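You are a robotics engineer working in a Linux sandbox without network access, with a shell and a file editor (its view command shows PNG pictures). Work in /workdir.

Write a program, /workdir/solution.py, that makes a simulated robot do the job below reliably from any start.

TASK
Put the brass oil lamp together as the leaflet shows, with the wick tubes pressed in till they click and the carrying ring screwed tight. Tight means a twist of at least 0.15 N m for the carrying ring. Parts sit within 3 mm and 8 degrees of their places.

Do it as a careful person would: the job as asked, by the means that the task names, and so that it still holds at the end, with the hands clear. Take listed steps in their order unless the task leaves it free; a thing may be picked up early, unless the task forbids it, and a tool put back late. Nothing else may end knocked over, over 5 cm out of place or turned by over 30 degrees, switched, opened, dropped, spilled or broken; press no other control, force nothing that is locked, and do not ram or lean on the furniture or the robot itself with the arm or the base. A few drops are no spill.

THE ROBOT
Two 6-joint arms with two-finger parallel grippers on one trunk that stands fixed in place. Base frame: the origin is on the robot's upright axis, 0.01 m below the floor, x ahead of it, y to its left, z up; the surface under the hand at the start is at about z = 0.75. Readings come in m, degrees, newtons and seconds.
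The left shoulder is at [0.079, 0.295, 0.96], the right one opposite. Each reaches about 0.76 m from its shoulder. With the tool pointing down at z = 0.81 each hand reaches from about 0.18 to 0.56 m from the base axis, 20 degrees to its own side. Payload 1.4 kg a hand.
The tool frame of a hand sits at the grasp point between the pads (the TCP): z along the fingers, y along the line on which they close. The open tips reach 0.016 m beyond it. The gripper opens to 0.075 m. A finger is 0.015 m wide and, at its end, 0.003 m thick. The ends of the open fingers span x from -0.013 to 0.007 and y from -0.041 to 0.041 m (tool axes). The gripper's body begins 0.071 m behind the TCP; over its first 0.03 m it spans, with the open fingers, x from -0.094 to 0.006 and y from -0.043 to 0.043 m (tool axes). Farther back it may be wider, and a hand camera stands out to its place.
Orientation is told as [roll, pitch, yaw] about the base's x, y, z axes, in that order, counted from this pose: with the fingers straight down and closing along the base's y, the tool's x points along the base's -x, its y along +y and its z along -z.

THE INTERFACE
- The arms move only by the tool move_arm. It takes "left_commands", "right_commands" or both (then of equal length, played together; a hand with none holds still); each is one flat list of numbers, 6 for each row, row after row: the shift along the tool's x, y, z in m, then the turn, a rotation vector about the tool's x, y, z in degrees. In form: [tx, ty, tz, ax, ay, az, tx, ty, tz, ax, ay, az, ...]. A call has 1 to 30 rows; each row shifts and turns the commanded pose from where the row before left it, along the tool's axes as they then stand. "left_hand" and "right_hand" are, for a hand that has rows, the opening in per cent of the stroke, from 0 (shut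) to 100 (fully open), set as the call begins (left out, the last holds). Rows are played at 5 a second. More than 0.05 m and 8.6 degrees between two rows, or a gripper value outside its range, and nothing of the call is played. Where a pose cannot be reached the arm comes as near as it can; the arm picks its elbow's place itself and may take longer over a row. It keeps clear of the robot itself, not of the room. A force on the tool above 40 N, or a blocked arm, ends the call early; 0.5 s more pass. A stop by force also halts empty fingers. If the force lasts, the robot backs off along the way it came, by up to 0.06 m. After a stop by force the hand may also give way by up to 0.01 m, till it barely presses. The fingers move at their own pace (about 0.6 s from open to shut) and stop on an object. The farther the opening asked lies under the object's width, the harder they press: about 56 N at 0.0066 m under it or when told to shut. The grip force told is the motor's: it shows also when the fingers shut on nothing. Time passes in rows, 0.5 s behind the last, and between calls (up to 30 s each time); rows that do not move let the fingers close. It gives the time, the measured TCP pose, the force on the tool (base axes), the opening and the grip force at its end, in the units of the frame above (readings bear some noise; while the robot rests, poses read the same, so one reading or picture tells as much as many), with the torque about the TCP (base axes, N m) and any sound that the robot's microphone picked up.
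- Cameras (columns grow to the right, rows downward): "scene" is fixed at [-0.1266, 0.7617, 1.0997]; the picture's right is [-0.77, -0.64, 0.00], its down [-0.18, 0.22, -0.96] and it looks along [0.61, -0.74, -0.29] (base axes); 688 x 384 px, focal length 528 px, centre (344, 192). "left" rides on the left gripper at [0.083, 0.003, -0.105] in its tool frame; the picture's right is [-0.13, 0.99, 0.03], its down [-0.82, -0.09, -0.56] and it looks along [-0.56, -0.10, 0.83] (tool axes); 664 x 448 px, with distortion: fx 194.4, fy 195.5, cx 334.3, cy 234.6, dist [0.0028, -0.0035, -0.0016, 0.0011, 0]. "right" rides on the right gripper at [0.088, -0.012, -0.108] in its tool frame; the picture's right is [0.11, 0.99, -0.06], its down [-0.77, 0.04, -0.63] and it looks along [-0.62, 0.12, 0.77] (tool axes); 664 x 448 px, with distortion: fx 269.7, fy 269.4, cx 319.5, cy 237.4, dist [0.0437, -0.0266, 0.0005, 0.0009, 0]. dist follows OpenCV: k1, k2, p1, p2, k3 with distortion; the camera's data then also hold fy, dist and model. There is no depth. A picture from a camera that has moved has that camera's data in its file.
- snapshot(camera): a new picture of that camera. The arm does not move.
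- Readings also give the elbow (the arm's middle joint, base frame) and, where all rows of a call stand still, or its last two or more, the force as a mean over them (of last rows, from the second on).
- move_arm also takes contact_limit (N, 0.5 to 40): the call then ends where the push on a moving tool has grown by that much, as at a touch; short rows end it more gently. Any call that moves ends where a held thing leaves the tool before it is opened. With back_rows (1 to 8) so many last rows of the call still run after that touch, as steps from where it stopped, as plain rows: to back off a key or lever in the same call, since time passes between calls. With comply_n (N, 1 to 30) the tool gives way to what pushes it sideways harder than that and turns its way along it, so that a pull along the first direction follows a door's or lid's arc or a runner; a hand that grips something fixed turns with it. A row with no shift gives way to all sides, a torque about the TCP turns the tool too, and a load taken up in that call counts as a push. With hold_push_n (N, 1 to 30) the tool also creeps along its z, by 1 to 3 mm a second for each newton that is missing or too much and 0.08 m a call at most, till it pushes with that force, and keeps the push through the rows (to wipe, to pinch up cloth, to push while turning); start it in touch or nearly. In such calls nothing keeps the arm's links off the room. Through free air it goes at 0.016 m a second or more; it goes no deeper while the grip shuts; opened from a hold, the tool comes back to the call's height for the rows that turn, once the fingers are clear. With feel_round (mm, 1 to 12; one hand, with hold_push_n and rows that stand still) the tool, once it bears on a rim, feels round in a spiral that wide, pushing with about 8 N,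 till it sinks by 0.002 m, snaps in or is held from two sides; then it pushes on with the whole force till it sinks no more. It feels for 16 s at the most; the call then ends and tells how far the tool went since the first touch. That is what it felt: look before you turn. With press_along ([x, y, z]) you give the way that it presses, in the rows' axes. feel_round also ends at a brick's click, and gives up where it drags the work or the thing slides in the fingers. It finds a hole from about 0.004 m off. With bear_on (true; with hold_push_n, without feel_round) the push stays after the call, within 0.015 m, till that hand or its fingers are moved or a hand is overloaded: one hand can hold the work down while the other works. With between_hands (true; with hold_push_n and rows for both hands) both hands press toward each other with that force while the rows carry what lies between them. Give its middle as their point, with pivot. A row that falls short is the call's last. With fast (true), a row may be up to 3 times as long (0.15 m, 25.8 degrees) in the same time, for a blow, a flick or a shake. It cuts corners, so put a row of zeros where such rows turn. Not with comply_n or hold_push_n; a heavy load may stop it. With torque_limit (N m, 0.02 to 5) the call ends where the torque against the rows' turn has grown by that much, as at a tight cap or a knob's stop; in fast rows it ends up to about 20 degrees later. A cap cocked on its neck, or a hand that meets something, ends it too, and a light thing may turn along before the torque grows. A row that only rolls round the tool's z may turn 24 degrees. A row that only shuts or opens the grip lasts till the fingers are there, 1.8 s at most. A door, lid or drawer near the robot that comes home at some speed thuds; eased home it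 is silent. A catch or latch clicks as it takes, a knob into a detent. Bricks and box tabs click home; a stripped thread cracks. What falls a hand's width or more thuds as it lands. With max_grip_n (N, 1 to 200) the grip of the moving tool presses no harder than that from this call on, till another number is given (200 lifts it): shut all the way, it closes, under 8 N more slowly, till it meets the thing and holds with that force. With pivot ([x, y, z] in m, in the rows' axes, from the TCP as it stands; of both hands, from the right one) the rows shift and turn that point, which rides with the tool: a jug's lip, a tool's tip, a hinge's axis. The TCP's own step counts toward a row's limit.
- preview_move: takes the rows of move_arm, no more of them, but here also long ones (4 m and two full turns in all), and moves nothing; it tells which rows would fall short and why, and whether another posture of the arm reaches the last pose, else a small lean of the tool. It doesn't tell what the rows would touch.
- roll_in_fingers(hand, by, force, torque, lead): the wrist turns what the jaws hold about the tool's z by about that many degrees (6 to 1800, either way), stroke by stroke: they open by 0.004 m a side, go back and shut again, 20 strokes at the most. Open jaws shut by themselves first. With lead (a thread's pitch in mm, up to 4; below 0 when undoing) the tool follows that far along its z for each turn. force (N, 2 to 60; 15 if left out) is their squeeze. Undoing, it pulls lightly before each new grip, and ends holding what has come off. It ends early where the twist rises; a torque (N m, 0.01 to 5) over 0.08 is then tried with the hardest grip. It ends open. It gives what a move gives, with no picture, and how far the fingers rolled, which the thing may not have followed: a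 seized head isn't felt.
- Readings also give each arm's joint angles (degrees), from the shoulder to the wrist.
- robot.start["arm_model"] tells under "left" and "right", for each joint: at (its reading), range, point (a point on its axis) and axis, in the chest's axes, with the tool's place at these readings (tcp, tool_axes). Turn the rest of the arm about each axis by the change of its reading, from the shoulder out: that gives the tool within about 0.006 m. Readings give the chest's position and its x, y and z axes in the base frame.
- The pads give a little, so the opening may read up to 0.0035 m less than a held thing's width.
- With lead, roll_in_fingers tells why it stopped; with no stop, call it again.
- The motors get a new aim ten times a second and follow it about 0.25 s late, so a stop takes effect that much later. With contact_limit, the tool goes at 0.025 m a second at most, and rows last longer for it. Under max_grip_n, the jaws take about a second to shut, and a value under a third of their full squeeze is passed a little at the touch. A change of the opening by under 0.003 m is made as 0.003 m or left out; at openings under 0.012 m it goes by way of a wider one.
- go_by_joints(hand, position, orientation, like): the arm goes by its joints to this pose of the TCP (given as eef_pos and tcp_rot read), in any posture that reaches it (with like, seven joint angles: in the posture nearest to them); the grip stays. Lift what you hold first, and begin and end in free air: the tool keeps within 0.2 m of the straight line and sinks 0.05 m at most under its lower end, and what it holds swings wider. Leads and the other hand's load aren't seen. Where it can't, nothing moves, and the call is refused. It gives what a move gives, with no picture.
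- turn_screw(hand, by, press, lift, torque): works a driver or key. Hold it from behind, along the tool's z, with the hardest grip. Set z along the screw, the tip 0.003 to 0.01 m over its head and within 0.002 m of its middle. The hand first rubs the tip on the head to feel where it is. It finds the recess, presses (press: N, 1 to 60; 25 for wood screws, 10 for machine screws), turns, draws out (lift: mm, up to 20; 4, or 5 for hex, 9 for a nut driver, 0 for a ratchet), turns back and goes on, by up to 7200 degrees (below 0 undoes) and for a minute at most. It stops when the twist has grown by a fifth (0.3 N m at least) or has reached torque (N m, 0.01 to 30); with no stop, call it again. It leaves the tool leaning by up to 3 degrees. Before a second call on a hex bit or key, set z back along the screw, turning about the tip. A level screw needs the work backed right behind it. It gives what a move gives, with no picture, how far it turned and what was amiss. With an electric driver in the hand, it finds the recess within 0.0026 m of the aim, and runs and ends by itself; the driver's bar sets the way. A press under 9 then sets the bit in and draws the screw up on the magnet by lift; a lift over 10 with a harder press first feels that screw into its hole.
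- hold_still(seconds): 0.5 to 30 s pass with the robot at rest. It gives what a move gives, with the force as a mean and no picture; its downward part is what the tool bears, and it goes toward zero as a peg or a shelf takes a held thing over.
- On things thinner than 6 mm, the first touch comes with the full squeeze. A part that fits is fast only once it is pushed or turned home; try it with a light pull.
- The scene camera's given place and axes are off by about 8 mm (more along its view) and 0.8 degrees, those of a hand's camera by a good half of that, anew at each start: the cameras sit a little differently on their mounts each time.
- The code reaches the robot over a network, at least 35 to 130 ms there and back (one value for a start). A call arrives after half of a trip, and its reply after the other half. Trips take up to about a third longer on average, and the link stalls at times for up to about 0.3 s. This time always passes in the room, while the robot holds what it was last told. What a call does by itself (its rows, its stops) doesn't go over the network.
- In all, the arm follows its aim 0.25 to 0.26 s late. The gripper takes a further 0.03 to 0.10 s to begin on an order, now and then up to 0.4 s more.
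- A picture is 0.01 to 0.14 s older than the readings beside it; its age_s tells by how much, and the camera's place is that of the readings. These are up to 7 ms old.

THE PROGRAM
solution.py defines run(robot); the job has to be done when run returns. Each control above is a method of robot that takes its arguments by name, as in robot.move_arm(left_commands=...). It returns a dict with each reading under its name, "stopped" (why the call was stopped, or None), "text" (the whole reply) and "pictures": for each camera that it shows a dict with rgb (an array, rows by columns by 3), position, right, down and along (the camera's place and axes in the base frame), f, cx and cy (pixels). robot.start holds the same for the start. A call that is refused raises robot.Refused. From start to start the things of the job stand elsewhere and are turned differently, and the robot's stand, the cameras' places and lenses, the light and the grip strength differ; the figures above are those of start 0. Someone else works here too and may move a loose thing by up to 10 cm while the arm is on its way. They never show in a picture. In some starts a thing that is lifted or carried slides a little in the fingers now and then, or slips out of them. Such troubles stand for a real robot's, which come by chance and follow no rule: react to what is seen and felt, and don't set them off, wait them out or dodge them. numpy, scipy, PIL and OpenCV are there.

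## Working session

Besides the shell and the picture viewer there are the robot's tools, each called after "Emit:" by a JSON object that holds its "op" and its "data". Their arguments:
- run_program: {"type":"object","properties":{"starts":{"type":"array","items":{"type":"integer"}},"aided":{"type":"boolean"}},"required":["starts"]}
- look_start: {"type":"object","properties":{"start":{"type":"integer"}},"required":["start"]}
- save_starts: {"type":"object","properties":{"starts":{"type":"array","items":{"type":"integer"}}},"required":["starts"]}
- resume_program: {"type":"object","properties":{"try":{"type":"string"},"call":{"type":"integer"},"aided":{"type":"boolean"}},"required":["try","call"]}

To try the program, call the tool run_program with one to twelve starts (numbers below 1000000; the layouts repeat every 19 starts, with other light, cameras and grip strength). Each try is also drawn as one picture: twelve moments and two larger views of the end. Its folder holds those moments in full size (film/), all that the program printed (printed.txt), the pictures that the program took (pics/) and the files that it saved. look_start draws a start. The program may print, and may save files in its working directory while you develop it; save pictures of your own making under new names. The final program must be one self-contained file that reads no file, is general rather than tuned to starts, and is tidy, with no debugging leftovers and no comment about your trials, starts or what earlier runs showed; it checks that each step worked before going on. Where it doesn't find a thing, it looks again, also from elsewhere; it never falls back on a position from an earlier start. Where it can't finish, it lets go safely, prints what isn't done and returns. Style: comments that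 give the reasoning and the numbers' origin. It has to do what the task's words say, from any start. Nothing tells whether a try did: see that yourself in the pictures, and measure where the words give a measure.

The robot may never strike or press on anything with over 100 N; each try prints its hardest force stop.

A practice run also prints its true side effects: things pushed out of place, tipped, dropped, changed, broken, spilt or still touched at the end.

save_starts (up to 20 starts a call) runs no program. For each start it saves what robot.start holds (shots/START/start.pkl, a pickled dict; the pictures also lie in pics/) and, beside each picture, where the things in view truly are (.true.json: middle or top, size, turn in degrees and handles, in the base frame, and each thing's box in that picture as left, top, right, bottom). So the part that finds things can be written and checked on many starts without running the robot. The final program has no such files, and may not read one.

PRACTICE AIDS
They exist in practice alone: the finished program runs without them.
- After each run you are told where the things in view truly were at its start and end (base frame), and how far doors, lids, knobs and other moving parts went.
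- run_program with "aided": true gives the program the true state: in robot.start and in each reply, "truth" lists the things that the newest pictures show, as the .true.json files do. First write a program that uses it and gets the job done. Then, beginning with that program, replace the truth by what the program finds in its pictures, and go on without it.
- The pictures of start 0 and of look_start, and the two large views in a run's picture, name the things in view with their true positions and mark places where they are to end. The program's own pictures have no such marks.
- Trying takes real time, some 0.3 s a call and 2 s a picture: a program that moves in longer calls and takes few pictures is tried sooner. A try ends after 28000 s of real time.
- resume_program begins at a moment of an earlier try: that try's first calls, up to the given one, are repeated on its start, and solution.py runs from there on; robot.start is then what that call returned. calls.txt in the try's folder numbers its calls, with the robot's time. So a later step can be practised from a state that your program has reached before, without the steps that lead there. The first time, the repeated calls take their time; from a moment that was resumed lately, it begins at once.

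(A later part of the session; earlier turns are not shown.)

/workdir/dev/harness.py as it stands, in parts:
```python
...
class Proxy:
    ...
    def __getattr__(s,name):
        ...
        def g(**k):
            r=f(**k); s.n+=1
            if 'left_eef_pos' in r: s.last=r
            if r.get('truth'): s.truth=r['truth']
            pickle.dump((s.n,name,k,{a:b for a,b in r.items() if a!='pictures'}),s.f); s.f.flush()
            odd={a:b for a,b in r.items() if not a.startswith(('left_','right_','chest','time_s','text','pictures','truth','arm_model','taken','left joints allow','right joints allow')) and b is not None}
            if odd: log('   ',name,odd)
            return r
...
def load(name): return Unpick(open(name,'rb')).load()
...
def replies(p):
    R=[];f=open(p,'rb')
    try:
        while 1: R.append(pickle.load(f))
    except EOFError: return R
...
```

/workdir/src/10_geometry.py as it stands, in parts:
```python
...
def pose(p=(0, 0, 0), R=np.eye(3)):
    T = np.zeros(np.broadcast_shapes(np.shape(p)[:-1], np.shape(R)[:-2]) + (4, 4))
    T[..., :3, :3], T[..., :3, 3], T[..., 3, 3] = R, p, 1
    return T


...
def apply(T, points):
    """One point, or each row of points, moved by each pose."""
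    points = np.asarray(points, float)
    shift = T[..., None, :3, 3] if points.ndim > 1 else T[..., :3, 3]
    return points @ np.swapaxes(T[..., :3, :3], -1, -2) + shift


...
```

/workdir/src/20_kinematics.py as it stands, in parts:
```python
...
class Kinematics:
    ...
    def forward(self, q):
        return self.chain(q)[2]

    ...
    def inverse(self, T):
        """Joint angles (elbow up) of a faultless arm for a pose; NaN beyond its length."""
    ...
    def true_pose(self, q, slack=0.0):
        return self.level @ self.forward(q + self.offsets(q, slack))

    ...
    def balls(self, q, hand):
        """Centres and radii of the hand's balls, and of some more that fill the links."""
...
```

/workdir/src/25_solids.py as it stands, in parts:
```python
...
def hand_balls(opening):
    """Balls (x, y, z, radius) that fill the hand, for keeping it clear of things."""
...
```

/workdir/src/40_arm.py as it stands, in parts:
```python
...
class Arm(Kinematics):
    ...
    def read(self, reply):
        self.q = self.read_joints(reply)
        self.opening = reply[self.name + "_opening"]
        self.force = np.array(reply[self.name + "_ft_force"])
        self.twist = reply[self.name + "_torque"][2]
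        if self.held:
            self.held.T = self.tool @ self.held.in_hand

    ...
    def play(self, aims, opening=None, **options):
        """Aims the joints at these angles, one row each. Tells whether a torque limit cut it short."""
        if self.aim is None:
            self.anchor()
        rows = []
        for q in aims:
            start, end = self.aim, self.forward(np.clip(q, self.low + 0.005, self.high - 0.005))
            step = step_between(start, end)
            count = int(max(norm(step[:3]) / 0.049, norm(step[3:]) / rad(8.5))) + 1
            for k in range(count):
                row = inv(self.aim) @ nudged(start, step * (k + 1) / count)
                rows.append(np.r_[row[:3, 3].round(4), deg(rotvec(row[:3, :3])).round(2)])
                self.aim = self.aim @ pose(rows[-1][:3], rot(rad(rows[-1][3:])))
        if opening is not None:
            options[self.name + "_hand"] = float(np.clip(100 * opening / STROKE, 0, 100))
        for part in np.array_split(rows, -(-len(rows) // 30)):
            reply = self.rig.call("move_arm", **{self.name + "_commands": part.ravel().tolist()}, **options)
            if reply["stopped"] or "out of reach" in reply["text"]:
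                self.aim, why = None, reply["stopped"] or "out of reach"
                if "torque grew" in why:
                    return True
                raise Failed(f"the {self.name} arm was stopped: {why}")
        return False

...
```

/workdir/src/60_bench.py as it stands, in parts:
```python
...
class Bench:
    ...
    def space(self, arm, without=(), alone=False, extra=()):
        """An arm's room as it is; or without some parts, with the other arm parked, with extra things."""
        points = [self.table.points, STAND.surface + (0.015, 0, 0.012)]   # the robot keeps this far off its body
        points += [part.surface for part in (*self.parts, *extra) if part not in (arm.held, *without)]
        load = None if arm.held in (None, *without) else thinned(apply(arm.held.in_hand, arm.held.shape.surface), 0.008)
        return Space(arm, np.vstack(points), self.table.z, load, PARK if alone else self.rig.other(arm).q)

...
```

View /workdir/tmp/s.png

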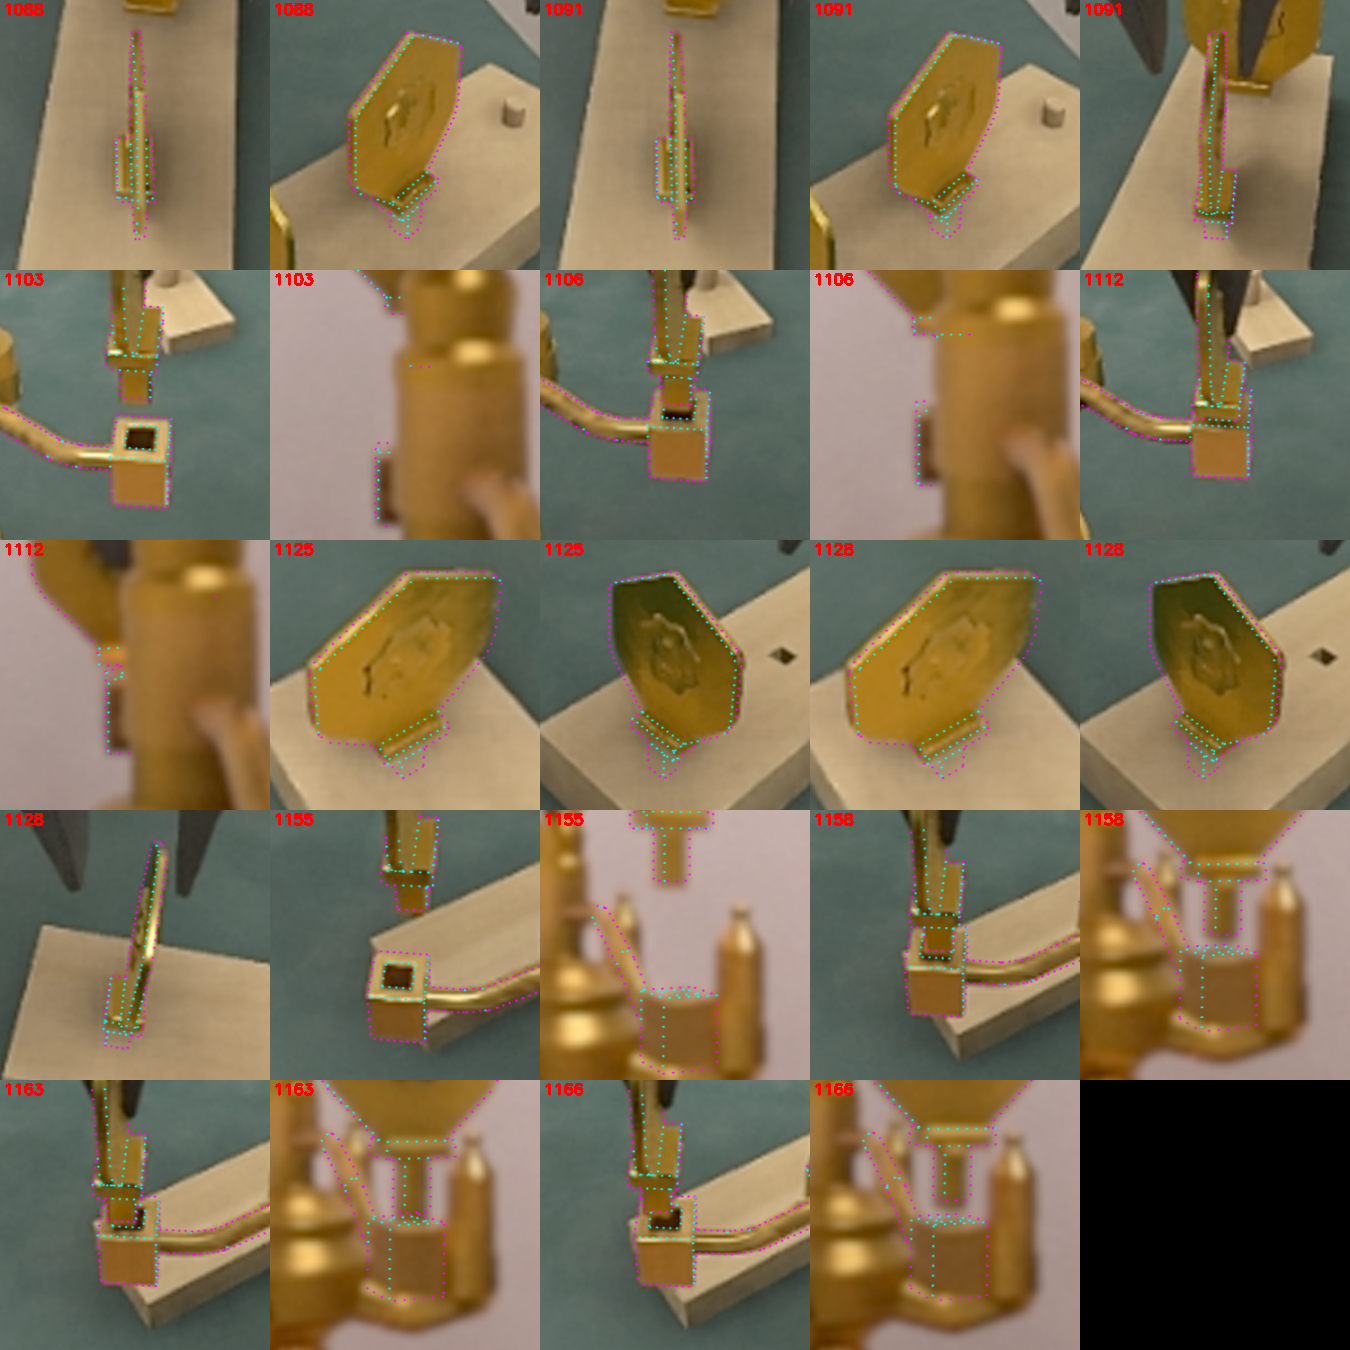

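```bash
cd /workdir/dev; grep -vE "densest|seated|guesses" ../runs/038_start18/log.txt | awk '$1>=812 && $1<=826' | cut -c1-150; cat > t_hit.py <<'E'
from rect import *
run,ck,call=sys.argv[1],sys.argv[2],int(sys.argv[3])
n0,j=load(f'/workdir/runs/{run}/ck_{ck}.pkl')
R=[r for r in replies(f'/workdir/runs/{run}/replies.pkl') if n0<r[0]<=call and 'left_eef_pos' in r[3]]
for n,name,k,r in R:
    if name=='move_arm':
        a=j.arms[int('right_commands' in k)]; rows=np.reshape(k[a.name+'_commands'],(-1,6))
        print(n,a.name,len(rows),{x:y for x,y in k.items() if 'comm' not in x},'open',a.opening,deg(a.q).round())
        T=a.forward(a.q); sp=j.space(a)
        for i,row in enumerate([0*rows[0],*rows][:9]):
            T=T@pose(row[:3],rot(rad(row[3:]))); q=a.inverse(T); out=[]
            for op in (a.opening,STROKE):
                c,rr=a.balls(q,hand_balls(op))
                g=[(cKDTree(p.surface).query(c)[0]-rr) for p in j.parts]; m=np.argmin([x.min() for x in g]); b=g[m].argmin()
                out.append('%s%d %.0f ball %s'%(j.parts[m].kind,j.lamp.index(j.parts[m]) if j.parts[m] in j.lamp else -1,g[m].min()/MM,(apply(inv(a.true_pose(q)),c[b])/MM).round()))
            print('   ',deg(q).round(),T[:3,3].round(3),*out)
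    for a in j.arms: a.read(r)
E
python t_hit.py 038_start18 12 821
```

```text
812 1336s measure [-0.5 -0.   0.2 -3.9 -5.1 -0.1] lamp [  0.2   0.6  -0.1 -12.4] [0.47 0.18] [0.64 0.54]
813 1338s lowered 0.0 [-0.8  0.7  0.2  2.3  1.5 -2. ] [ 1.9 -5.9  0.9] 0.0148
817 1340s checkpoint 12 rss 489 117 cpu 144 22:33
821 1350s     move_arm {'heard': 'thud'}
825 1355s refit cap [-0.1  0.2 -0.1] [0.59 0.55]
825 1355s plan cap [0.641 0.126 0.762] ('left', 0.52, (0, 0, 9), 32, array([ 0.302, -0.138,  0.901]))
819 right 15 {} open 0.0747 [-30.  -8. 126.  65.  30. -44.]
    [-30.  -8. 126.  65.  30. -44.] [ 0.286 -0.283  0.977] cap11 90 ball [ -0. -39.  15.] cap11 90 ball [ -0. -39.  15.]
    [-31.  -7. 124.  66.  34. -41.] [ 0.286 -0.294  0.976] cap11 98 ball [-5. 39. 14.] cap11 98 ball [-5. 39. 15.]
    [-32.  -7. 121.  67.  39. -37.] [ 0.285 -0.308  0.976] cap11 102 ball [-5. 39. 15.] cap11 102 ball [-5. 39. 15.]
    [-32.  -6. 119.  69.  45. -33.] [ 0.284 -0.322  0.978] cap11 108 ball [-5. 39. 14.] cap11 108 ball [-5. 39. 15.]
    [-33.  -6. 116.  70.  50. -29.] [ 0.282 -0.337  0.98 ] cap11 117 ball [-5. 39. 14.] cap11 117 ball [-5. 39. 14.]
    [-34.  -6. 113.  71.  55. -25.] [ 0.28  -0.352  0.983] cap11 128 ball [-5. 39. 14.] cap11 128 ball [-5. 39. 14.]
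    [-34.  -6. 111.  72.  61. -22.] [ 0.277 -0.367  0.988] cap11 141 ball [ 4. 39. 14.] cap11 141 ball [ 4. 39. 14.]
    [-35.  -5. 108.  73.  66. -18.] [ 0.273 -0.382  0.993] cap11 155 ball [ 4. 39. 14.] cap11 155 ball [ 4. 39. 15.]
    [-36.  -5. 106.  74.  71. -14.] [ 0.269 -0.397  1.   ] cap11 170 ball [ 4. 39. 15.] cap11 170 ball [ 4. 39. 14.]
821 left 18 {'left_hand': 100.0} open 0.0259 [61. 33. 74. 29. 86. -3.]
    [61. 33. 74. 29. 86. -3.] [ 0.321 -0.184  0.96 ] foot0 21 ball [ 3. 16. -8.] foot0 -2 ball [ 3. 40. -2.]
    [58. 35. 71. 33. 87. -4.] [ 0.344 -0.169  0.955] foot0 -1 ball [-6. 16. -2.] foot0 18 ball [ 4. 40.  7.]
    [54. 35. 68. 37. 87. -2.] [ 0.375 -0.145  0.967] foot0 3 ball [  0. -15.  11.] foot0 11 ball [  0. -39.  11.]
    [50. 35. 65. 41. 87. -2.] [ 0.405 -0.117  0.978] cap10 36 ball [  4. -15.  15.] foot0 21 ball [  4. -39.  15.]
    [46. 35. 61. 46. 88. -2.] [ 0.431 -0.086  0.99 ] cap10 55 ball [  4. -15.  15.] cap10 45 ball [  4. -39.  15.]
    [41. 36. 58. 50. 88. -2.] [ 0.454 -0.053  1.001] cap10 89 ball [  4. -15.  15.] cap10 71 ball [  4. -39.  15.]
    [39. 36. 56. 52. 88. -2.] [ 0.464 -0.036  1.007] cap10 107 ball [  4. -15.  15.] cap10 88 ball [  4. -39.  14.]
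    [39. 36. 56. 53. 88. -2.] [ 0.468 -0.029  1.009] cap10 114 ball [  4. -15.  15.] cap10 95 ball [  4. -39.  15.]
    [37. 38. 55. 50. 88. -2.] [ 0.488 -0.027  1.001] cap10 127 ball [  4. -15.  14.] cap10 106 ball [  4. -39.  14.]
```

```bash
cd /workdir && wc -l src/*.py && ls dev | head -100 && df -h /workdir | tail -1
```

```text
   111 src/10_geometry.py
   150 src/20_kinematics.py
   121 src/25_solids.py
   103 src/27_parts.py
   117 src/30_view.py
   204 src/35_calibration.py
   201 src/40_arm.py
    80 src/45_space.py
   110 src/50_fitting.py
    99 src/53_table.py
   225 src/55_search.py
   156 src/60_bench.py
    87 src/62_stock.py
   117 src/65_grips.py
   174 src/70_handling.py
   202 src/72_mounting.py
   215 src/75_job.py
  2472 total
__pycache__
ba.py
base.py
design.py
e1.py
e2.py
e3.py
e4.py
e5.py
ed.py
full.py
harness.py
kin0.py
ld.py
leaf.py
log.txt
mod.py
qs.py
rect.py
reg.py
s_survey.py
sfm.py
sheet.py
t_b1.py
t_c1.py
t_cal.py
t_cal10.py
t_cal2.py
t_cal3.py
t_cal4.py
t_cal5.py
t_cal6.py
t_cal7.py
t_cal8.py
t_cal9.py
t_cap.py
t_d1.py
t_d2.py
t_dens.py
t_dish.py
t_dish2.py
t_f1.py
t_f2.py
t_fric.py
t_fric2.py
t_hit.py
t_id.py
t_lift.py
t_miss.py
t_ms.py
t_plan.py
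t_s1.py
t_shape.py
t_slip.py
t_slip2.py
t_st.py
t_tap.py
tr.py
/dev/vda        252G   19G   64G  23% /
```

```bash
cd /workdir && cat src/10_*.py src/20_*.py src/25_*.py src/27_*.py
```

```text
import contextlib
import copy
import functools
import itertools
import re
from collections import Counter, namedtuple

import cv2
import numpy as np
from scipy import ndimage, sparse
from scipy.spatial import ConvexHull, cKDTree
from scipy.spatial.transform import Rotation

rad, deg, norm = np.radians, np.degrees, np.linalg.norm
X, Y, Z = np.eye(3)
MM = 0.001


class Failed(Exception):
    """A step did not work; the text says why."""


# ---------------------------------------------------------------- geometry
# A pose is a 4 by 4 matrix. Most helpers also take whole arrays of them.

def unit(v):
    return np.asarray(v, float) / np.maximum(norm(v, axis=-1, keepdims=True), 1e-12)


def cross(a, b):
    """np.cross without its overhead, for the inner loops."""
    return a[..., [1, 2, 0]] * b[..., [2, 0, 1]] - a[..., [2, 0, 1]] * b[..., [1, 2, 0]]


def spin(axis, angle):
    """The turn by an angle about a unit axis, as a pose."""
    K = np.zeros(np.shape(axis)[:-1] + (4, 4))
    K[..., :3, :3] = cross(np.eye(3), np.asarray(axis)[..., None, :])
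    angle = np.asarray(angle)[..., None, None]
    return np.eye(4) + np.sin(angle) * K + (1 - np.cos(angle)) * (K @ K)


def rot(vector):
    return spin(unit(vector), norm(vector, axis=-1))[..., :3, :3]


def rotvec(R):
    return Rotation.from_matrix(R).as_rotvec()


def pose(p=(0, 0, 0), R=np.eye(3)):
    T = np.zeros(np.broadcast_shapes(np.shape(p)[:-1], np.shape(R)[:-2]) + (4, 4))
    T[..., :3, :3], T[..., :3, 3], T[..., 3, 3] = R, p, 1
    return T


def inv(T):
    R = np.swapaxes(T[..., :3, :3], -1, -2)
    return pose(-(R @ T[..., :3, 3:])[..., 0], R)


def apply(T, points):
    """One point, or each row of points, moved by each pose."""
    points = np.asarray(points, float)
    shift = T[..., None, :3, 3] if points.ndim > 1 else T[..., :3, 3]
    return points @ np.swapaxes(T[..., :3, :3], -1, -2) + shift


def shifted(T, shift):
    return pose(shift) @ T


def nudged(T, step):
    """T after a shift step[:3] and a turn step[3:] about its own origin."""
    return pose(T[..., :3, 3] + step[..., :3], rot(step[..., 3:]) @ T[..., :3, :3])


def step_between(A, B):
    """The step with which nudged() takes A to B."""
    return np.r_[B[:3, 3] - A[:3, 3], rotvec(B[:3, :3] @ A[:3, :3].T)]


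def turned(T, vector, about):
    return pose(about, rot(vector)) @ pose(-np.asarray(about)) @ T


def swing(a, b):
    """The shortest turn, as a vector, that takes direction a to direction b."""
    axis = np.cross(a, b)
    return unit(axis + 1e-9 * np.cross(a, X + 0.3 * Y)) * np.arctan2(norm(axis), np.dot(a, b))


def heading(angle):
    return np.stack([np.cos(angle), np.sin(angle), 0 * np.asarray(angle)], -1)


def azimuth(v):
    return np.arctan2(v[..., 1], v[..., 0])


def wrap(angle, period=2 * np.pi):
    return (angle + period / 2) % period - period / 2


def compass(count):
    return np.arange(count) * 2 * np.pi / count


def grid(*ranges):
    """Every combination of the ranges' values, one in each row."""
    return np.stack(np.meshgrid(*ranges, indexing="ij"), -1).reshape(-1, len(ranges)).astype(float)
# -------------------------------------------------------------- kinematics

DOWN = np.diag([-1.0, 1.0, -1.0])   # the tool's axes at orientation [0, 0, 0]
MOVING = [0, 1, 3, 4, 5, 6]         # the third of the seven joints is locked
STROKE = 0.075
PARK = rad([-38, -5, 97, 78, 90, 0])   # high and to the arm's own side
JOINT_COST = np.array([1, 1, 0.8, 0.5, 0.5, 0.4])

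# How the true arm differs from its readings: (usual value, spread) in rad, m
# and N m. The calibration finds this robot's own values.
ERRORS = {
    "zero": ([0] * 6, [.005, .006, .006, .06, .05, .06]),                   # each joint's
    "mount": ([0] * 6, [.004] * 3 + [.006] * 3),                            # the camera's
    "flex": ([0, .0007, .0003, .0053, .0125, 0], [0, .0002, .0005, .001, .002, 0]),
    "play": ([.0028, .001, .0005, .0008, .0015, .0012], [.0003] + [.0002] * 5),
    "flop": ([0, .002, 0, .0018, .0007, 0], [0, 0, 0, .0003, .0003, 0]),    # play taken up by weight
    "base": ([0] * 6, [.01] * 3 + [.012] * 3),                              # the whole arm's
}
ERROR_MEAN, ERROR_SPREAD = (np.array([e[k] for e in ERRORS.values()], float) for k in (0, 1))


def hand_pose(place, toward, lean, roll=0.0):
    """Fingers leaning from straight down toward an azimuth, the camera behind and below."""
    return pose(place) @ spin(Z, toward) @ spin(-Y, lean) @ pose(R=DOWN) @ spin(Z, roll)


class Kinematics:
    """One arm's geometry, as read and as it truly is. Lengths are those of its arm_model."""

    UPPER, FORE, CRANK, WRIST, TOOL, ASIDE = 0.264, 0.245, 0.06, 0.074, 0.1663, 0.044
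    FLANGE = np.array([[0, 0, 1.0], [0, 1, 0], [-1, 0, 0]])

    def __init__(self, name, start):
        model = start["arm_model"][name]
        self.name = name
        self.sign = np.sign(model["axis"][0][2])
        self.root = np.r_[model["point"][0][:2], 0] + np.round(start["chest position"], 3)
        self.low, self.high = rad(model["range"])[MOVING].T
        self.errors = ERROR_MEAN.copy()
        self.level = np.eye(4)   # from the calibration's frame to one whose z is square to the table
        self.mount = inv(self.read_pose(start)) @ picture_pose(start["pictures"][name])

    def read_pose(self, reply):
        R = Rotation.from_euler("xyz", reply[self.name + "_tcp_rot"], degrees=True).as_matrix()
        return pose(reply[self.name + "_eef_pos"], R @ DOWN)

    def read_joints(self, reply):
        """The joint readings (told to 0.1 degrees) sharpened by the tool's (to 0.1 mm)."""
        q = rad(reply[self.name + "_joint angles"])[MOVING]
        weight = 1 / np.repeat([1e-4, 7e-4], 3) ** 2
        J = self.jacobian(q)
        miss = step_between(self.forward(q), self.read_pose(reply))
        return q + np.linalg.solve(J.T * weight @ J + np.eye(6) / 5.5e-4 ** 2, J.T @ (weight * miss))

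    def chain(self, q):
        """A point on each joint's axis, these axes, and the tool's pose."""
        s = self.sign
        local = np.array([s * Z, Y, Y, Y, -s * Z, s * X])
        links = spin(local, q - np.array([0, 0, 1, 0, 1, 0]) * np.pi / 2)
        links[..., :3, 3] = [self.root, 0.02 * X, self.UPPER * Z, (self.FORE, 0, self.CRANK), self.WRIST * X, 0 * X]
        for k in range(1, 6):
            links[..., k, :, :] = links[..., k - 1, :, :] @ links[..., k, :, :]
        tool = links[..., 5, :, :] @ pose((self.TOOL, 0, -self.ASIDE), self.FLANGE)
        return links[..., :3, 3], (links[..., :3, :3] @ local[..., None])[..., 0], tool

    def forward(self, q):
        return self.chain(q)[2]

    def jacobian(self, q, point=(0, 0, 0)):
        """How a point of the tool shifts, and the tool turns, with each joint."""
        points, axes, T = self.chain(q)
        return np.swapaxes(np.concatenate([cross(axes, apply(T, [point]) - points), axes], -1), -1, -2)

    def inverse(self, T):
        """Joint angles (elbow up) of a faultless arm for a pose; NaN beyond its length."""
        s = self.sign
        wrist = apply(T, (-self.ASIDE, 0, -self.TOOL)) - self.root
        turn = azimuth(wrist)
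        T = spin(Z, -turn) @ T
        dip, side = np.arctan2(-T[..., 2, 2], T[..., 0, 2]), np.arcsin(np.clip(T[..., 1, 2], -1, 1))
        out = norm(wrist[..., :2], axis=-1) - 0.02 - self.WRIST * np.cos(dip)
        up = wrist[..., 2] + self.WRIST * np.sin(dip)
        fore = np.hypot(self.FORE, self.CRANK)
        c = (out ** 2 + up ** 2 - self.UPPER ** 2 - fore ** 2) / (2 * self.UPPER * fore)
        bend = np.arccos(np.where(np.abs(c) <= 1, c, np.nan))
        q2 = np.arctan2(out, up) - np.arctan2(fore * np.sin(bend), self.UPPER + fore * c)
        q3 = bend + np.arctan2(self.CRANK, self.FORE)
        roll = spin(Z, -side) @ spin(Y, -dip) @ T
        return np.stack([s * turn, q2, q3, dip - q2 - q3 + np.pi / 2, np.pi / 2 - s * side,
                         s * np.arctan2(roll[..., 2, 1], roll[..., 1, 1])], -1)

    def gravity(self, q):
        """The joints' torques from the links' weights (kg, typical of an arm of this size)."""
        points, axes, T = self.chain(q)
        masses = np.array([1.47, 0.98, 0.47, 0.4, 0.6])
        ends = np.concatenate([points[..., 2:5, :], points[..., 4:, :] + 0.1 * T[..., None, :3, 2]], -2)
        centres = points[..., 1:, :] + np.c_[[.5, .5, .8, .35, .75]] * (ends - points[..., 1:, :])
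        levers = cross(axes[..., None, :], centres[..., None, :, :] - points[..., None, :])[..., 2]
        return -9.81 * np.triu(levers, -1) @ masses

    def by_base(self, q):
        """How the whole arm's error shows in the joints: to first order, and 0.14 rad at most."""
        J = self.jacobian(q)
        motion = np.zeros(J.shape) + np.eye(6)
        motion[..., :3, 3:] = cross(self.forward(q)[..., None, :3, 3] - (0.4, 0, 0.9), np.eye(3))
        Jt = np.swapaxes(J, -1, -2)
        effect = np.linalg.solve(Jt @ J + 1e-6 * np.eye(6), Jt @ motion)
        return effect / np.maximum(1, np.abs(effect @ self.errors[5]).max(-1) / 0.14)[..., None, None]

    def offsets(self, q, slack=0.0):
        """True joint angles less the readings q. slack (-1 to 1) is each gear's place in its play."""
        zero, _, flex, play, flop, base = self.errors
        torque = self.gravity(q)
        return zero + flex * torque + flop * np.tanh(torque / 0.02) - play * slack + self.by_base(q) @ base

    def true_pose(self, q, slack=0.0):
        return self.level @ self.forward(q + self.offsets(q, slack))

    def camera_mount(self):
        return nudged(self.mount, self.errors[1])

    def camera_model(self, q, slack, extra=0.0):
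        """The camera's true pose, and its derivatives by the errors and by extra joint offsets."""
        true, mount, torque = q + self.offsets(q, slack) + extra, self.camera_mount(), self.gravity(q)
        tool, J = self.level @ self.forward(true), self.jacobian(true, mount[:3, 3])
        by_errors = np.hstack([J, np.kron(np.eye(2), tool[:3, :3]), J * torque, -J * slack,
                               J * np.tanh(torque / 0.02), J @ self.by_base(q)])
        return tool @ mount, by_errors, J

    def joints_for(self, T, rounds=6):
        """The readings at which the tool is truly at T; NaN beyond the arm's length."""
        q = true = self.inverse(inv(self.level) @ T)
        for _ in range(rounds):
            q = true - self.offsets(np.nan_to_num(q, nan=1.0))
        return q

    def leeway(self, q):
        """How far the joints are from their ends. The elbow's end is taken well short of
        straight (14 degrees), where the arm would lose its way."""
        spare = np.minimum(q - np.maximum(self.low, [-9, -9, rad(26), -9, -9, -9]), self.high - q)
        return np.nan_to_num(spare.min(-1), nan=-1.0)

    def balls(self, q, hand):
        """Centres and radii of the hand's balls, and of some more that fill the links."""
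        points, axes, T = self.chain(q + self.offsets(q))
        shares = np.linspace(0, 1, 7)[:, None]
        elbow, fore, wrist = (points[..., k:k + 1, :] for k in (2, 3, 4))
        links = [elbow + shares * (fore - elbow), wrist - 0.055 * self.sign * axes[..., 4:5, :]]
        centres = np.concatenate([apply(T, hand[:, :3])] + links, -2)
        return apply(self.level, centres), np.r_[hand[:, 3], np.full(8, 0.045)]
# ------------------------------------------------------------------ solids

class Solid:
    """A body made of convex lumps, each given by its corners."""

    def __init__(self, lumps):
        self.lumps = [np.asarray(lump, float) for lump in lumps]
        ends, sides, planes = [], [], []
        for lump in self.lumps:
            hull = ConvexHull(lump)
            face, corner = np.nonzero(hull.neighbors > np.arange(hull.nsimplex)[:, None])
            normals = hull.equations[np.c_[face, hull.neighbors[face, corner]], :3]
            bent = (normals[:, 0] * normals[:, 1]).sum(1) < 1 - 1e-7
            ends.append(lump[hull.simplices[face[:, None], (corner[:, None] + [1, 2]) % 3]][bent])
            sides.append(normals[bent])
            planes.append(np.unique(hull.equations.round(7), axis=0))
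        self.ends, self.sides, self.planes = (np.concatenate(a) for a in (ends, sides, planes))
        self.first = np.cumsum([0] + [len(p) for p in planes[:-1]])
        self.corners = np.vstack(self.lumps)
        self.middle = (self.corners.min(0) + self.corners.max(0)) / 2
        self.radius = norm(self.corners - self.middle, axis=1).max()

    def depth(self, points):
        """How deep points lie in the solid; below zero outside."""
        return -np.maximum.reduceat(points @ self.planes[:, :3].T + self.planes[:, 3], self.first, -1).min(-1)

    def first_hit(self, eye, points, skin=0.0):
        """Where rays from the eye (0) through points (1) enter the solid; inf if they pass it.
        The solid counts as thicker by skin."""
        hit = np.full(len(points), np.inf)
        near = norm(cross(unit(points - eye), self.middle - eye), axis=1) < self.radius + abs(skin)
        slope = np.float32((points[near] - eye) @ self.planes[:, :3].T + 1e-12)
        at = np.float32(skin - self.planes[:, :3] @ eye - self.planes[:, 3]) / slope
        enter = np.maximum.reduceat(np.where(slope < 0, at, 0), self.first, 1)
        leave = np.minimum.reduceat(np.where(slope > 0, at, np.inf), self.first, 1)
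        hit[near] = np.where(enter < leave, enter, np.inf).min(1)
        return hit

    def edges(self, eye, spacing):
        """Points on the rims and sharp creases that face the eye, hidden or not: their places,
        the edges' directions, the outward directions, and which of them are on rims."""
        facing = np.einsum("nka,na->nk", self.sides, eye - self.ends[:, 0]) > 0
        rim = facing[:, 0] != facing[:, 1]
        chosen = np.flatnonzero(rim | facing.all(1) & ((self.sides[:, 0] * self.sides[:, 1]).sum(1) < 0.5))
        along = self.ends[chosen, 1] - self.ends[chosen, 0]
        length = norm(cross(along, unit(eye - self.ends[chosen, 0])), axis=1) + 1e-9
        marks = np.arange(spacing / 2, length.sum(), spacing)
        k = np.searchsorted(length.cumsum(), marks)
        points = self.ends[chosen[k], 1] - along[k] * ((length.cumsum()[k] - marks) / length[k])[:, None]
        return points, unit(along[k]), unit(self.sides[chosen[k]].sum(1)), rim[chosen[k]]

    def surface(self):
        return thinned(np.vstack([face_points(lump) for lump in self.lumps]), 0.003)

    @functools.cache
    def layer(self, gap):
        """Points that lie about this far off its faces, or under them."""
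        points = np.vstack([p + gap * unit(p - p.mean(0)) for p in map(face_points, self.lumps)])
        return points[self.depth(points) < -gap / 2] if gap > 0 else points


def face_points(lump):
    """Points about 3 mm apart on a lump's faces."""
    triangles = lump[ConvexHull(lump).simplices]
    count = min(150, int(norm(triangles - np.roll(triangles, 1, 1), axis=2).max() / 0.002) + 2)
    shares = grid(np.arange(count + 1), np.arange(count + 1)) / count
    shares = np.c_[shares, 1 - shares.sum(1)][shares.sum(1) <= 1]
    return thinned(np.vstack([lump, (shares @ triangles).reshape(-1, 3)]), 0.003)


def thinned(points, spacing):
    cells = np.int64(np.floor(points / spacing)) @ [1, 2 ** 20, 2 ** 40]
    return points[np.unique(cells, return_index=True)[1]]


def picked(points, count):
    return points[np.linspace(0, len(points) - 1, count).astype(int)]


def lathed(*profile):
    """A lump turned about z from pairs of radius and height (mm)."""
    radii, heights = np.reshape(profile, (-1, 2)).T
    circle = heading(compass(4 * int(3 + np.sqrt(radii.max()))))
    return (radii[:, None, None] * circle + heights[:, None, None] * Z).reshape(-1, 3) * MM


def block(xs, ys, zs):
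    return grid(xs, ys, zs) * MM


# The gripper in tool axes (mm), measured in the other hand's pictures. A finger is a wedge:
# at each z it spans from its slanted back edge to x = 6, and has this thickness.
FINGER_Z, FINGER_BACK, FINGER_THICK = np.array(
    [(-66, -94, 25), (-53, -94, 24), (-33, -57, 15.5), (-10, -29, 6.5), (16, -5, 3)], float).T
FINGER = Solid([np.vstack([block((FINGER_BACK[i], 6), (0, FINGER_THICK[i]), [FINGER_Z[i]]) for i in (k, k + 1)])
                for k in range(4)])
FINGERS = FINGER, Solid([lump * (1, -1, 1) for lump in FINGER.lumps])
PALM = Solid([block((-94, 6), (-43, 43), (-65, -87)), lathed(29, -87, 29, -200) - 0.044 * X])
CAMERA = Solid([block((-20, 88), (-5, 5), (-118, -128)), block((74, 102), (-12, 12), (-107, -135))])
# The plate that bears the arms (in pieces, as a camera sees only some of it) and the shoulders, in the base frame.
STAND = Solid([block((90, 166), (y, y + 86), (750, 860)) for y in range(-430, 430, 86)]
              + [lathed(50, 860, 50, 1000) + (0.079, y, 0) for y in (-0.295, 0.295)])


def hand_solids(tool, opening):
    return [(FINGERS[0], tool @ pose(Y * opening / 2)), (FINGERS[1], tool @ pose(-Y * opening / 2)), (PALM, tool)]


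def hand_balls(opening):
    """Balls (x, y, z, radius) that fill the hand, for keeping it clear of things."""
    finger = []
    for z in (14.5, 11, 7, 3, -2, -8, -14, -22, -32, -44, -56):
        r = np.interp(z, FINGER_Z, FINGER_THICK) / 2
        back = np.interp(z, FINGER_Z, FINGER_BACK) + r
        finger += [(x, 500 * opening + r, z, r) for x in np.linspace(back, 6 - r, int(-back / (2 + r)) + 2)]
    finger = np.array(finger)
    return MM * np.vstack([finger, finger * (1, -1, 1, 1),
                           grid(np.linspace(-85, -3, 5), np.linspace(-34, 34, 5), [-77], [12]),
                           grid([-44], [0], [-110, -140, -175], [32]),
                           grid(np.arange(-5, 70, 10), [0], [-123], [7]), [(88, 0, -121, 17), (-85, 0, -98, 18)]])
# ------------------------------------------------------------------- parts
# Shapes in mm, measured in close-up pictures. Each stands on z = 0 as it does in the lamp.

def bore(radius, top):
    """A hole's mouth, as a plug that stands just proud so that its rim counts as an edge."""
    return lathed(radius, top - 2, radius, top + 0.03)


def piped(*stations):
    """Lumps of a bent bar in the x-z plane, from triples of x, z and radius."""
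    ball = unit(np.delete(grid(*[(-1, 0, 1)] * 3), 13, 0)) * 1.04
    ends = [MM * (r * ball + (x, 0, z)) for x, z, r in np.reshape(stations, (-1, 3))]
    return [np.vstack(pair) for pair in zip(ends, ends[1:])]


def sector(*profile):
    """A sixteenth of a ring whose section is given by pairs of radius and height."""
    return MM * np.array([r * heading(side * np.pi / 16) + z * Z for r, z in np.reshape(profile, (-1, 2)) for side in (-1, 1)])


def repeated(lumps, count):
    return [apply(spin(Z, angle), lump) for angle in compass(count) for lump in lumps]


ROD_TOP, SPOUT, SPOUT_TOP, ARM_END, ARM_END_TOP = 204.8, 61.5, 31.2, 94.2, 17.3
DISH_FLOOR = (10, 10.5, 21, 39, 46, 49, 50), (19.5, 3, 3, 7, 13.7, 13.7, 0)   # radii, and heights there
SHIELD_PLATE = [(x * side, y, z) for x, z in ((9, 17), (22.5, 30), (24.7, 35), (24.7, 55.5), (23, 58), (0.7, 71))
                for side in (-1, 1) for y in (-1.1, 1.1)]
LUMPS = {
    "foot": [lathed(68.5, 0, 69, 4, 60, 7.5), lathed(59.5, 6.6, 57.6, 12.8, 48.6, 15.2, 16.8, 21),
             lathed(16.7, 21, 14.9, 27.2), lathed(3.8, 26, 3.8, 186, 3.5, 202, 2.8, ROD_TOP)],
    "baluster": [lathed(13.8, 0, 13.7, 2.5, 9.2, 5.2), lathed(9, 5.2, 16.2, 12.4, 17.1, 15.7, 16.3, 23.3, 9, 35.3),
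                 lathed(8.8, 32, 9.3, 38.6), lathed(9.2, 38.5, 12.8, 41.4, 12.8, 45), bore(4.1, 45)],
    "dish": [lathed(20.8, 0, 37, 4.4, 44.4, 7.7, 49, 13.7), lathed(10.4, 3, 10.4, 19.5), bore(4, 19.5)],
    "hollow dish": [lathed(20.8, 0, 24, 3), lathed(10.4, 3, 10.4, 19.5)]
    + repeated([sector(20.8, 0, 20.8, 3, 41, 6, 39, 8), sector(41, 6, 39, 8, 46, 13.7, 49, 13.7)], 16),
    "ball": [lathed(9.8, 0, 9.8, 21.5), lathed(9.8, 2, 13.9, 6.3, 13.9, 15.4, 10.5, 19.5), bore(4, 21.5)],
    "font": [lathed(16, 0, 24.9, 7.4, 28.1, 15.2, 28, 26.5, 21.9, 33), lathed(21.7, 31, 21.7, 37.1), bore(4, 37.1)]
    + repeated(piped(26, 12.7, 6.3, 45, 10.2, 5.4, 59, 16.2, 5)
               + [lump + SPOUT * MM * X for lump in (lathed(6, 12.2, 9, 18.2, 9, SPOUT_TOP), bore(4.8, SPOUT_TOP))], 4),
    "lid": [lathed(23.3, 0, 23.5, 2.4, 15.1, 7.6), lathed(16, 7, 14.3, 9.7, 8.8, 11.9),
            lathed(8.8, 10, 8.8, 21.5), bore(4, 21.5)],
    "tube": [lathed(3.7, 0, 4.6, 1.6, 4.6, 11), lathed(8, 9.5, 8, 19.4), lathed(3.5, 18, 3.5, 28.2),
             lathed(2.6, 27, 2.6, 32.2)],
    "cap": [lathed(7.5, 0, 7.5, 13.9, 2.2, 23), lathed(2.2, 22.8, 3.3, 25.2, 2.5, 26.6, 0.7, 27.6)],
    "arm": [lathed(9.8, 24.3, 9.8, 42.1), bore(4, 42.1)]
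    + repeated(piped(9, 30.3, 2.7, 37, 31.8, 2.7, 58, 20.8, 2.7, 72, 10.3, 2.7, 78, 8.8, 2.7, 88, 8.8, 2.7)
               + [block((ARM_END - w, ARM_END + w), (-w, w), zs) for w, zs in
                  ((7, (0, ARM_END_TOP)), (3.8, (15, ARM_END_TOP + 0.03)))], 2),
    "shield": [np.array(SHIELD_PLATE) * MM, block((-9, 9), (-5.4, 5.4), (13, 17)),
               block((-3.4, 3.4), (-3.4, 3.4), (0, 14))],
    "ring": [lathed(9.6, 0, 9.6, 3.8, 7.5, 6.8), lathed(7.5, 6.8, 8.9, 13.6, 4.8, 21.3)]
    + piped([(15.5 * np.sin(a), 34.9 - 15.5 * np.cos(a), 3.2) for a in np.linspace(0, 2 * np.pi, 17)]),
}
BRASS_UP_TO = {"foot": 0.027, "tube": 0.027}   # in m; above are the steel rod and the wick
# In kg, from the shapes' volumes of brass. The foot has 1.8 kg, of which the hand takes up only half.
MASS = {"foot": .9, "baluster": .23, "dish": .22, "ball": .09, "font": .36, "lid": .09, "tube": .025, "cap": .018,
        "arm": .12, "shield": .05, "ring": .06}


@functools.cache
def shape_of(kind, scale):
    return Solid([lump * scale for lump in LUMPS[kind]])


class Thing:
    """One part of the lamp and where it is believed to be."""

    def __init__(self, kind, T, scale):
        self.kind, self.T, self.scale = kind, T, scale
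        self.mass = MASS[kind] * scale ** 3
        self.in_hand = self.home = None   # once it is taken: its pose in the tool's frame, and where it was

    @property
    def shape(self):
        return shape_of(self.kind, self.scale)

    @property
    def body(self):
        """The shape as it hides and hinders; for its outline the dish counts as filled."""
        return shape_of("hollow dish" if self.kind == "dish" else self.kind, self.scale)

    @property
    def middle(self):
        return apply(self.T, self.shape.middle)

    def at(self, x, y, z):
        """Where a point of its shape (mm) is."""
        return apply(self.T, np.array([x, y, z]) * MM * self.scale)

    @property
    def surface(self):
        return apply(self.T, self.body.surface)

    @property
    def core(self):
        """Some points just inside its brass."""
        points = self.shape.layer(-1.5 * MM)
        return apply(self.T, picked(points[points[:, 2] < BRASS_UP_TO.get(self.kind, 1)], 160))

    @property
    def lowest(self):
        return apply(self.T, self.shape.corners)[:, 2].min()
```

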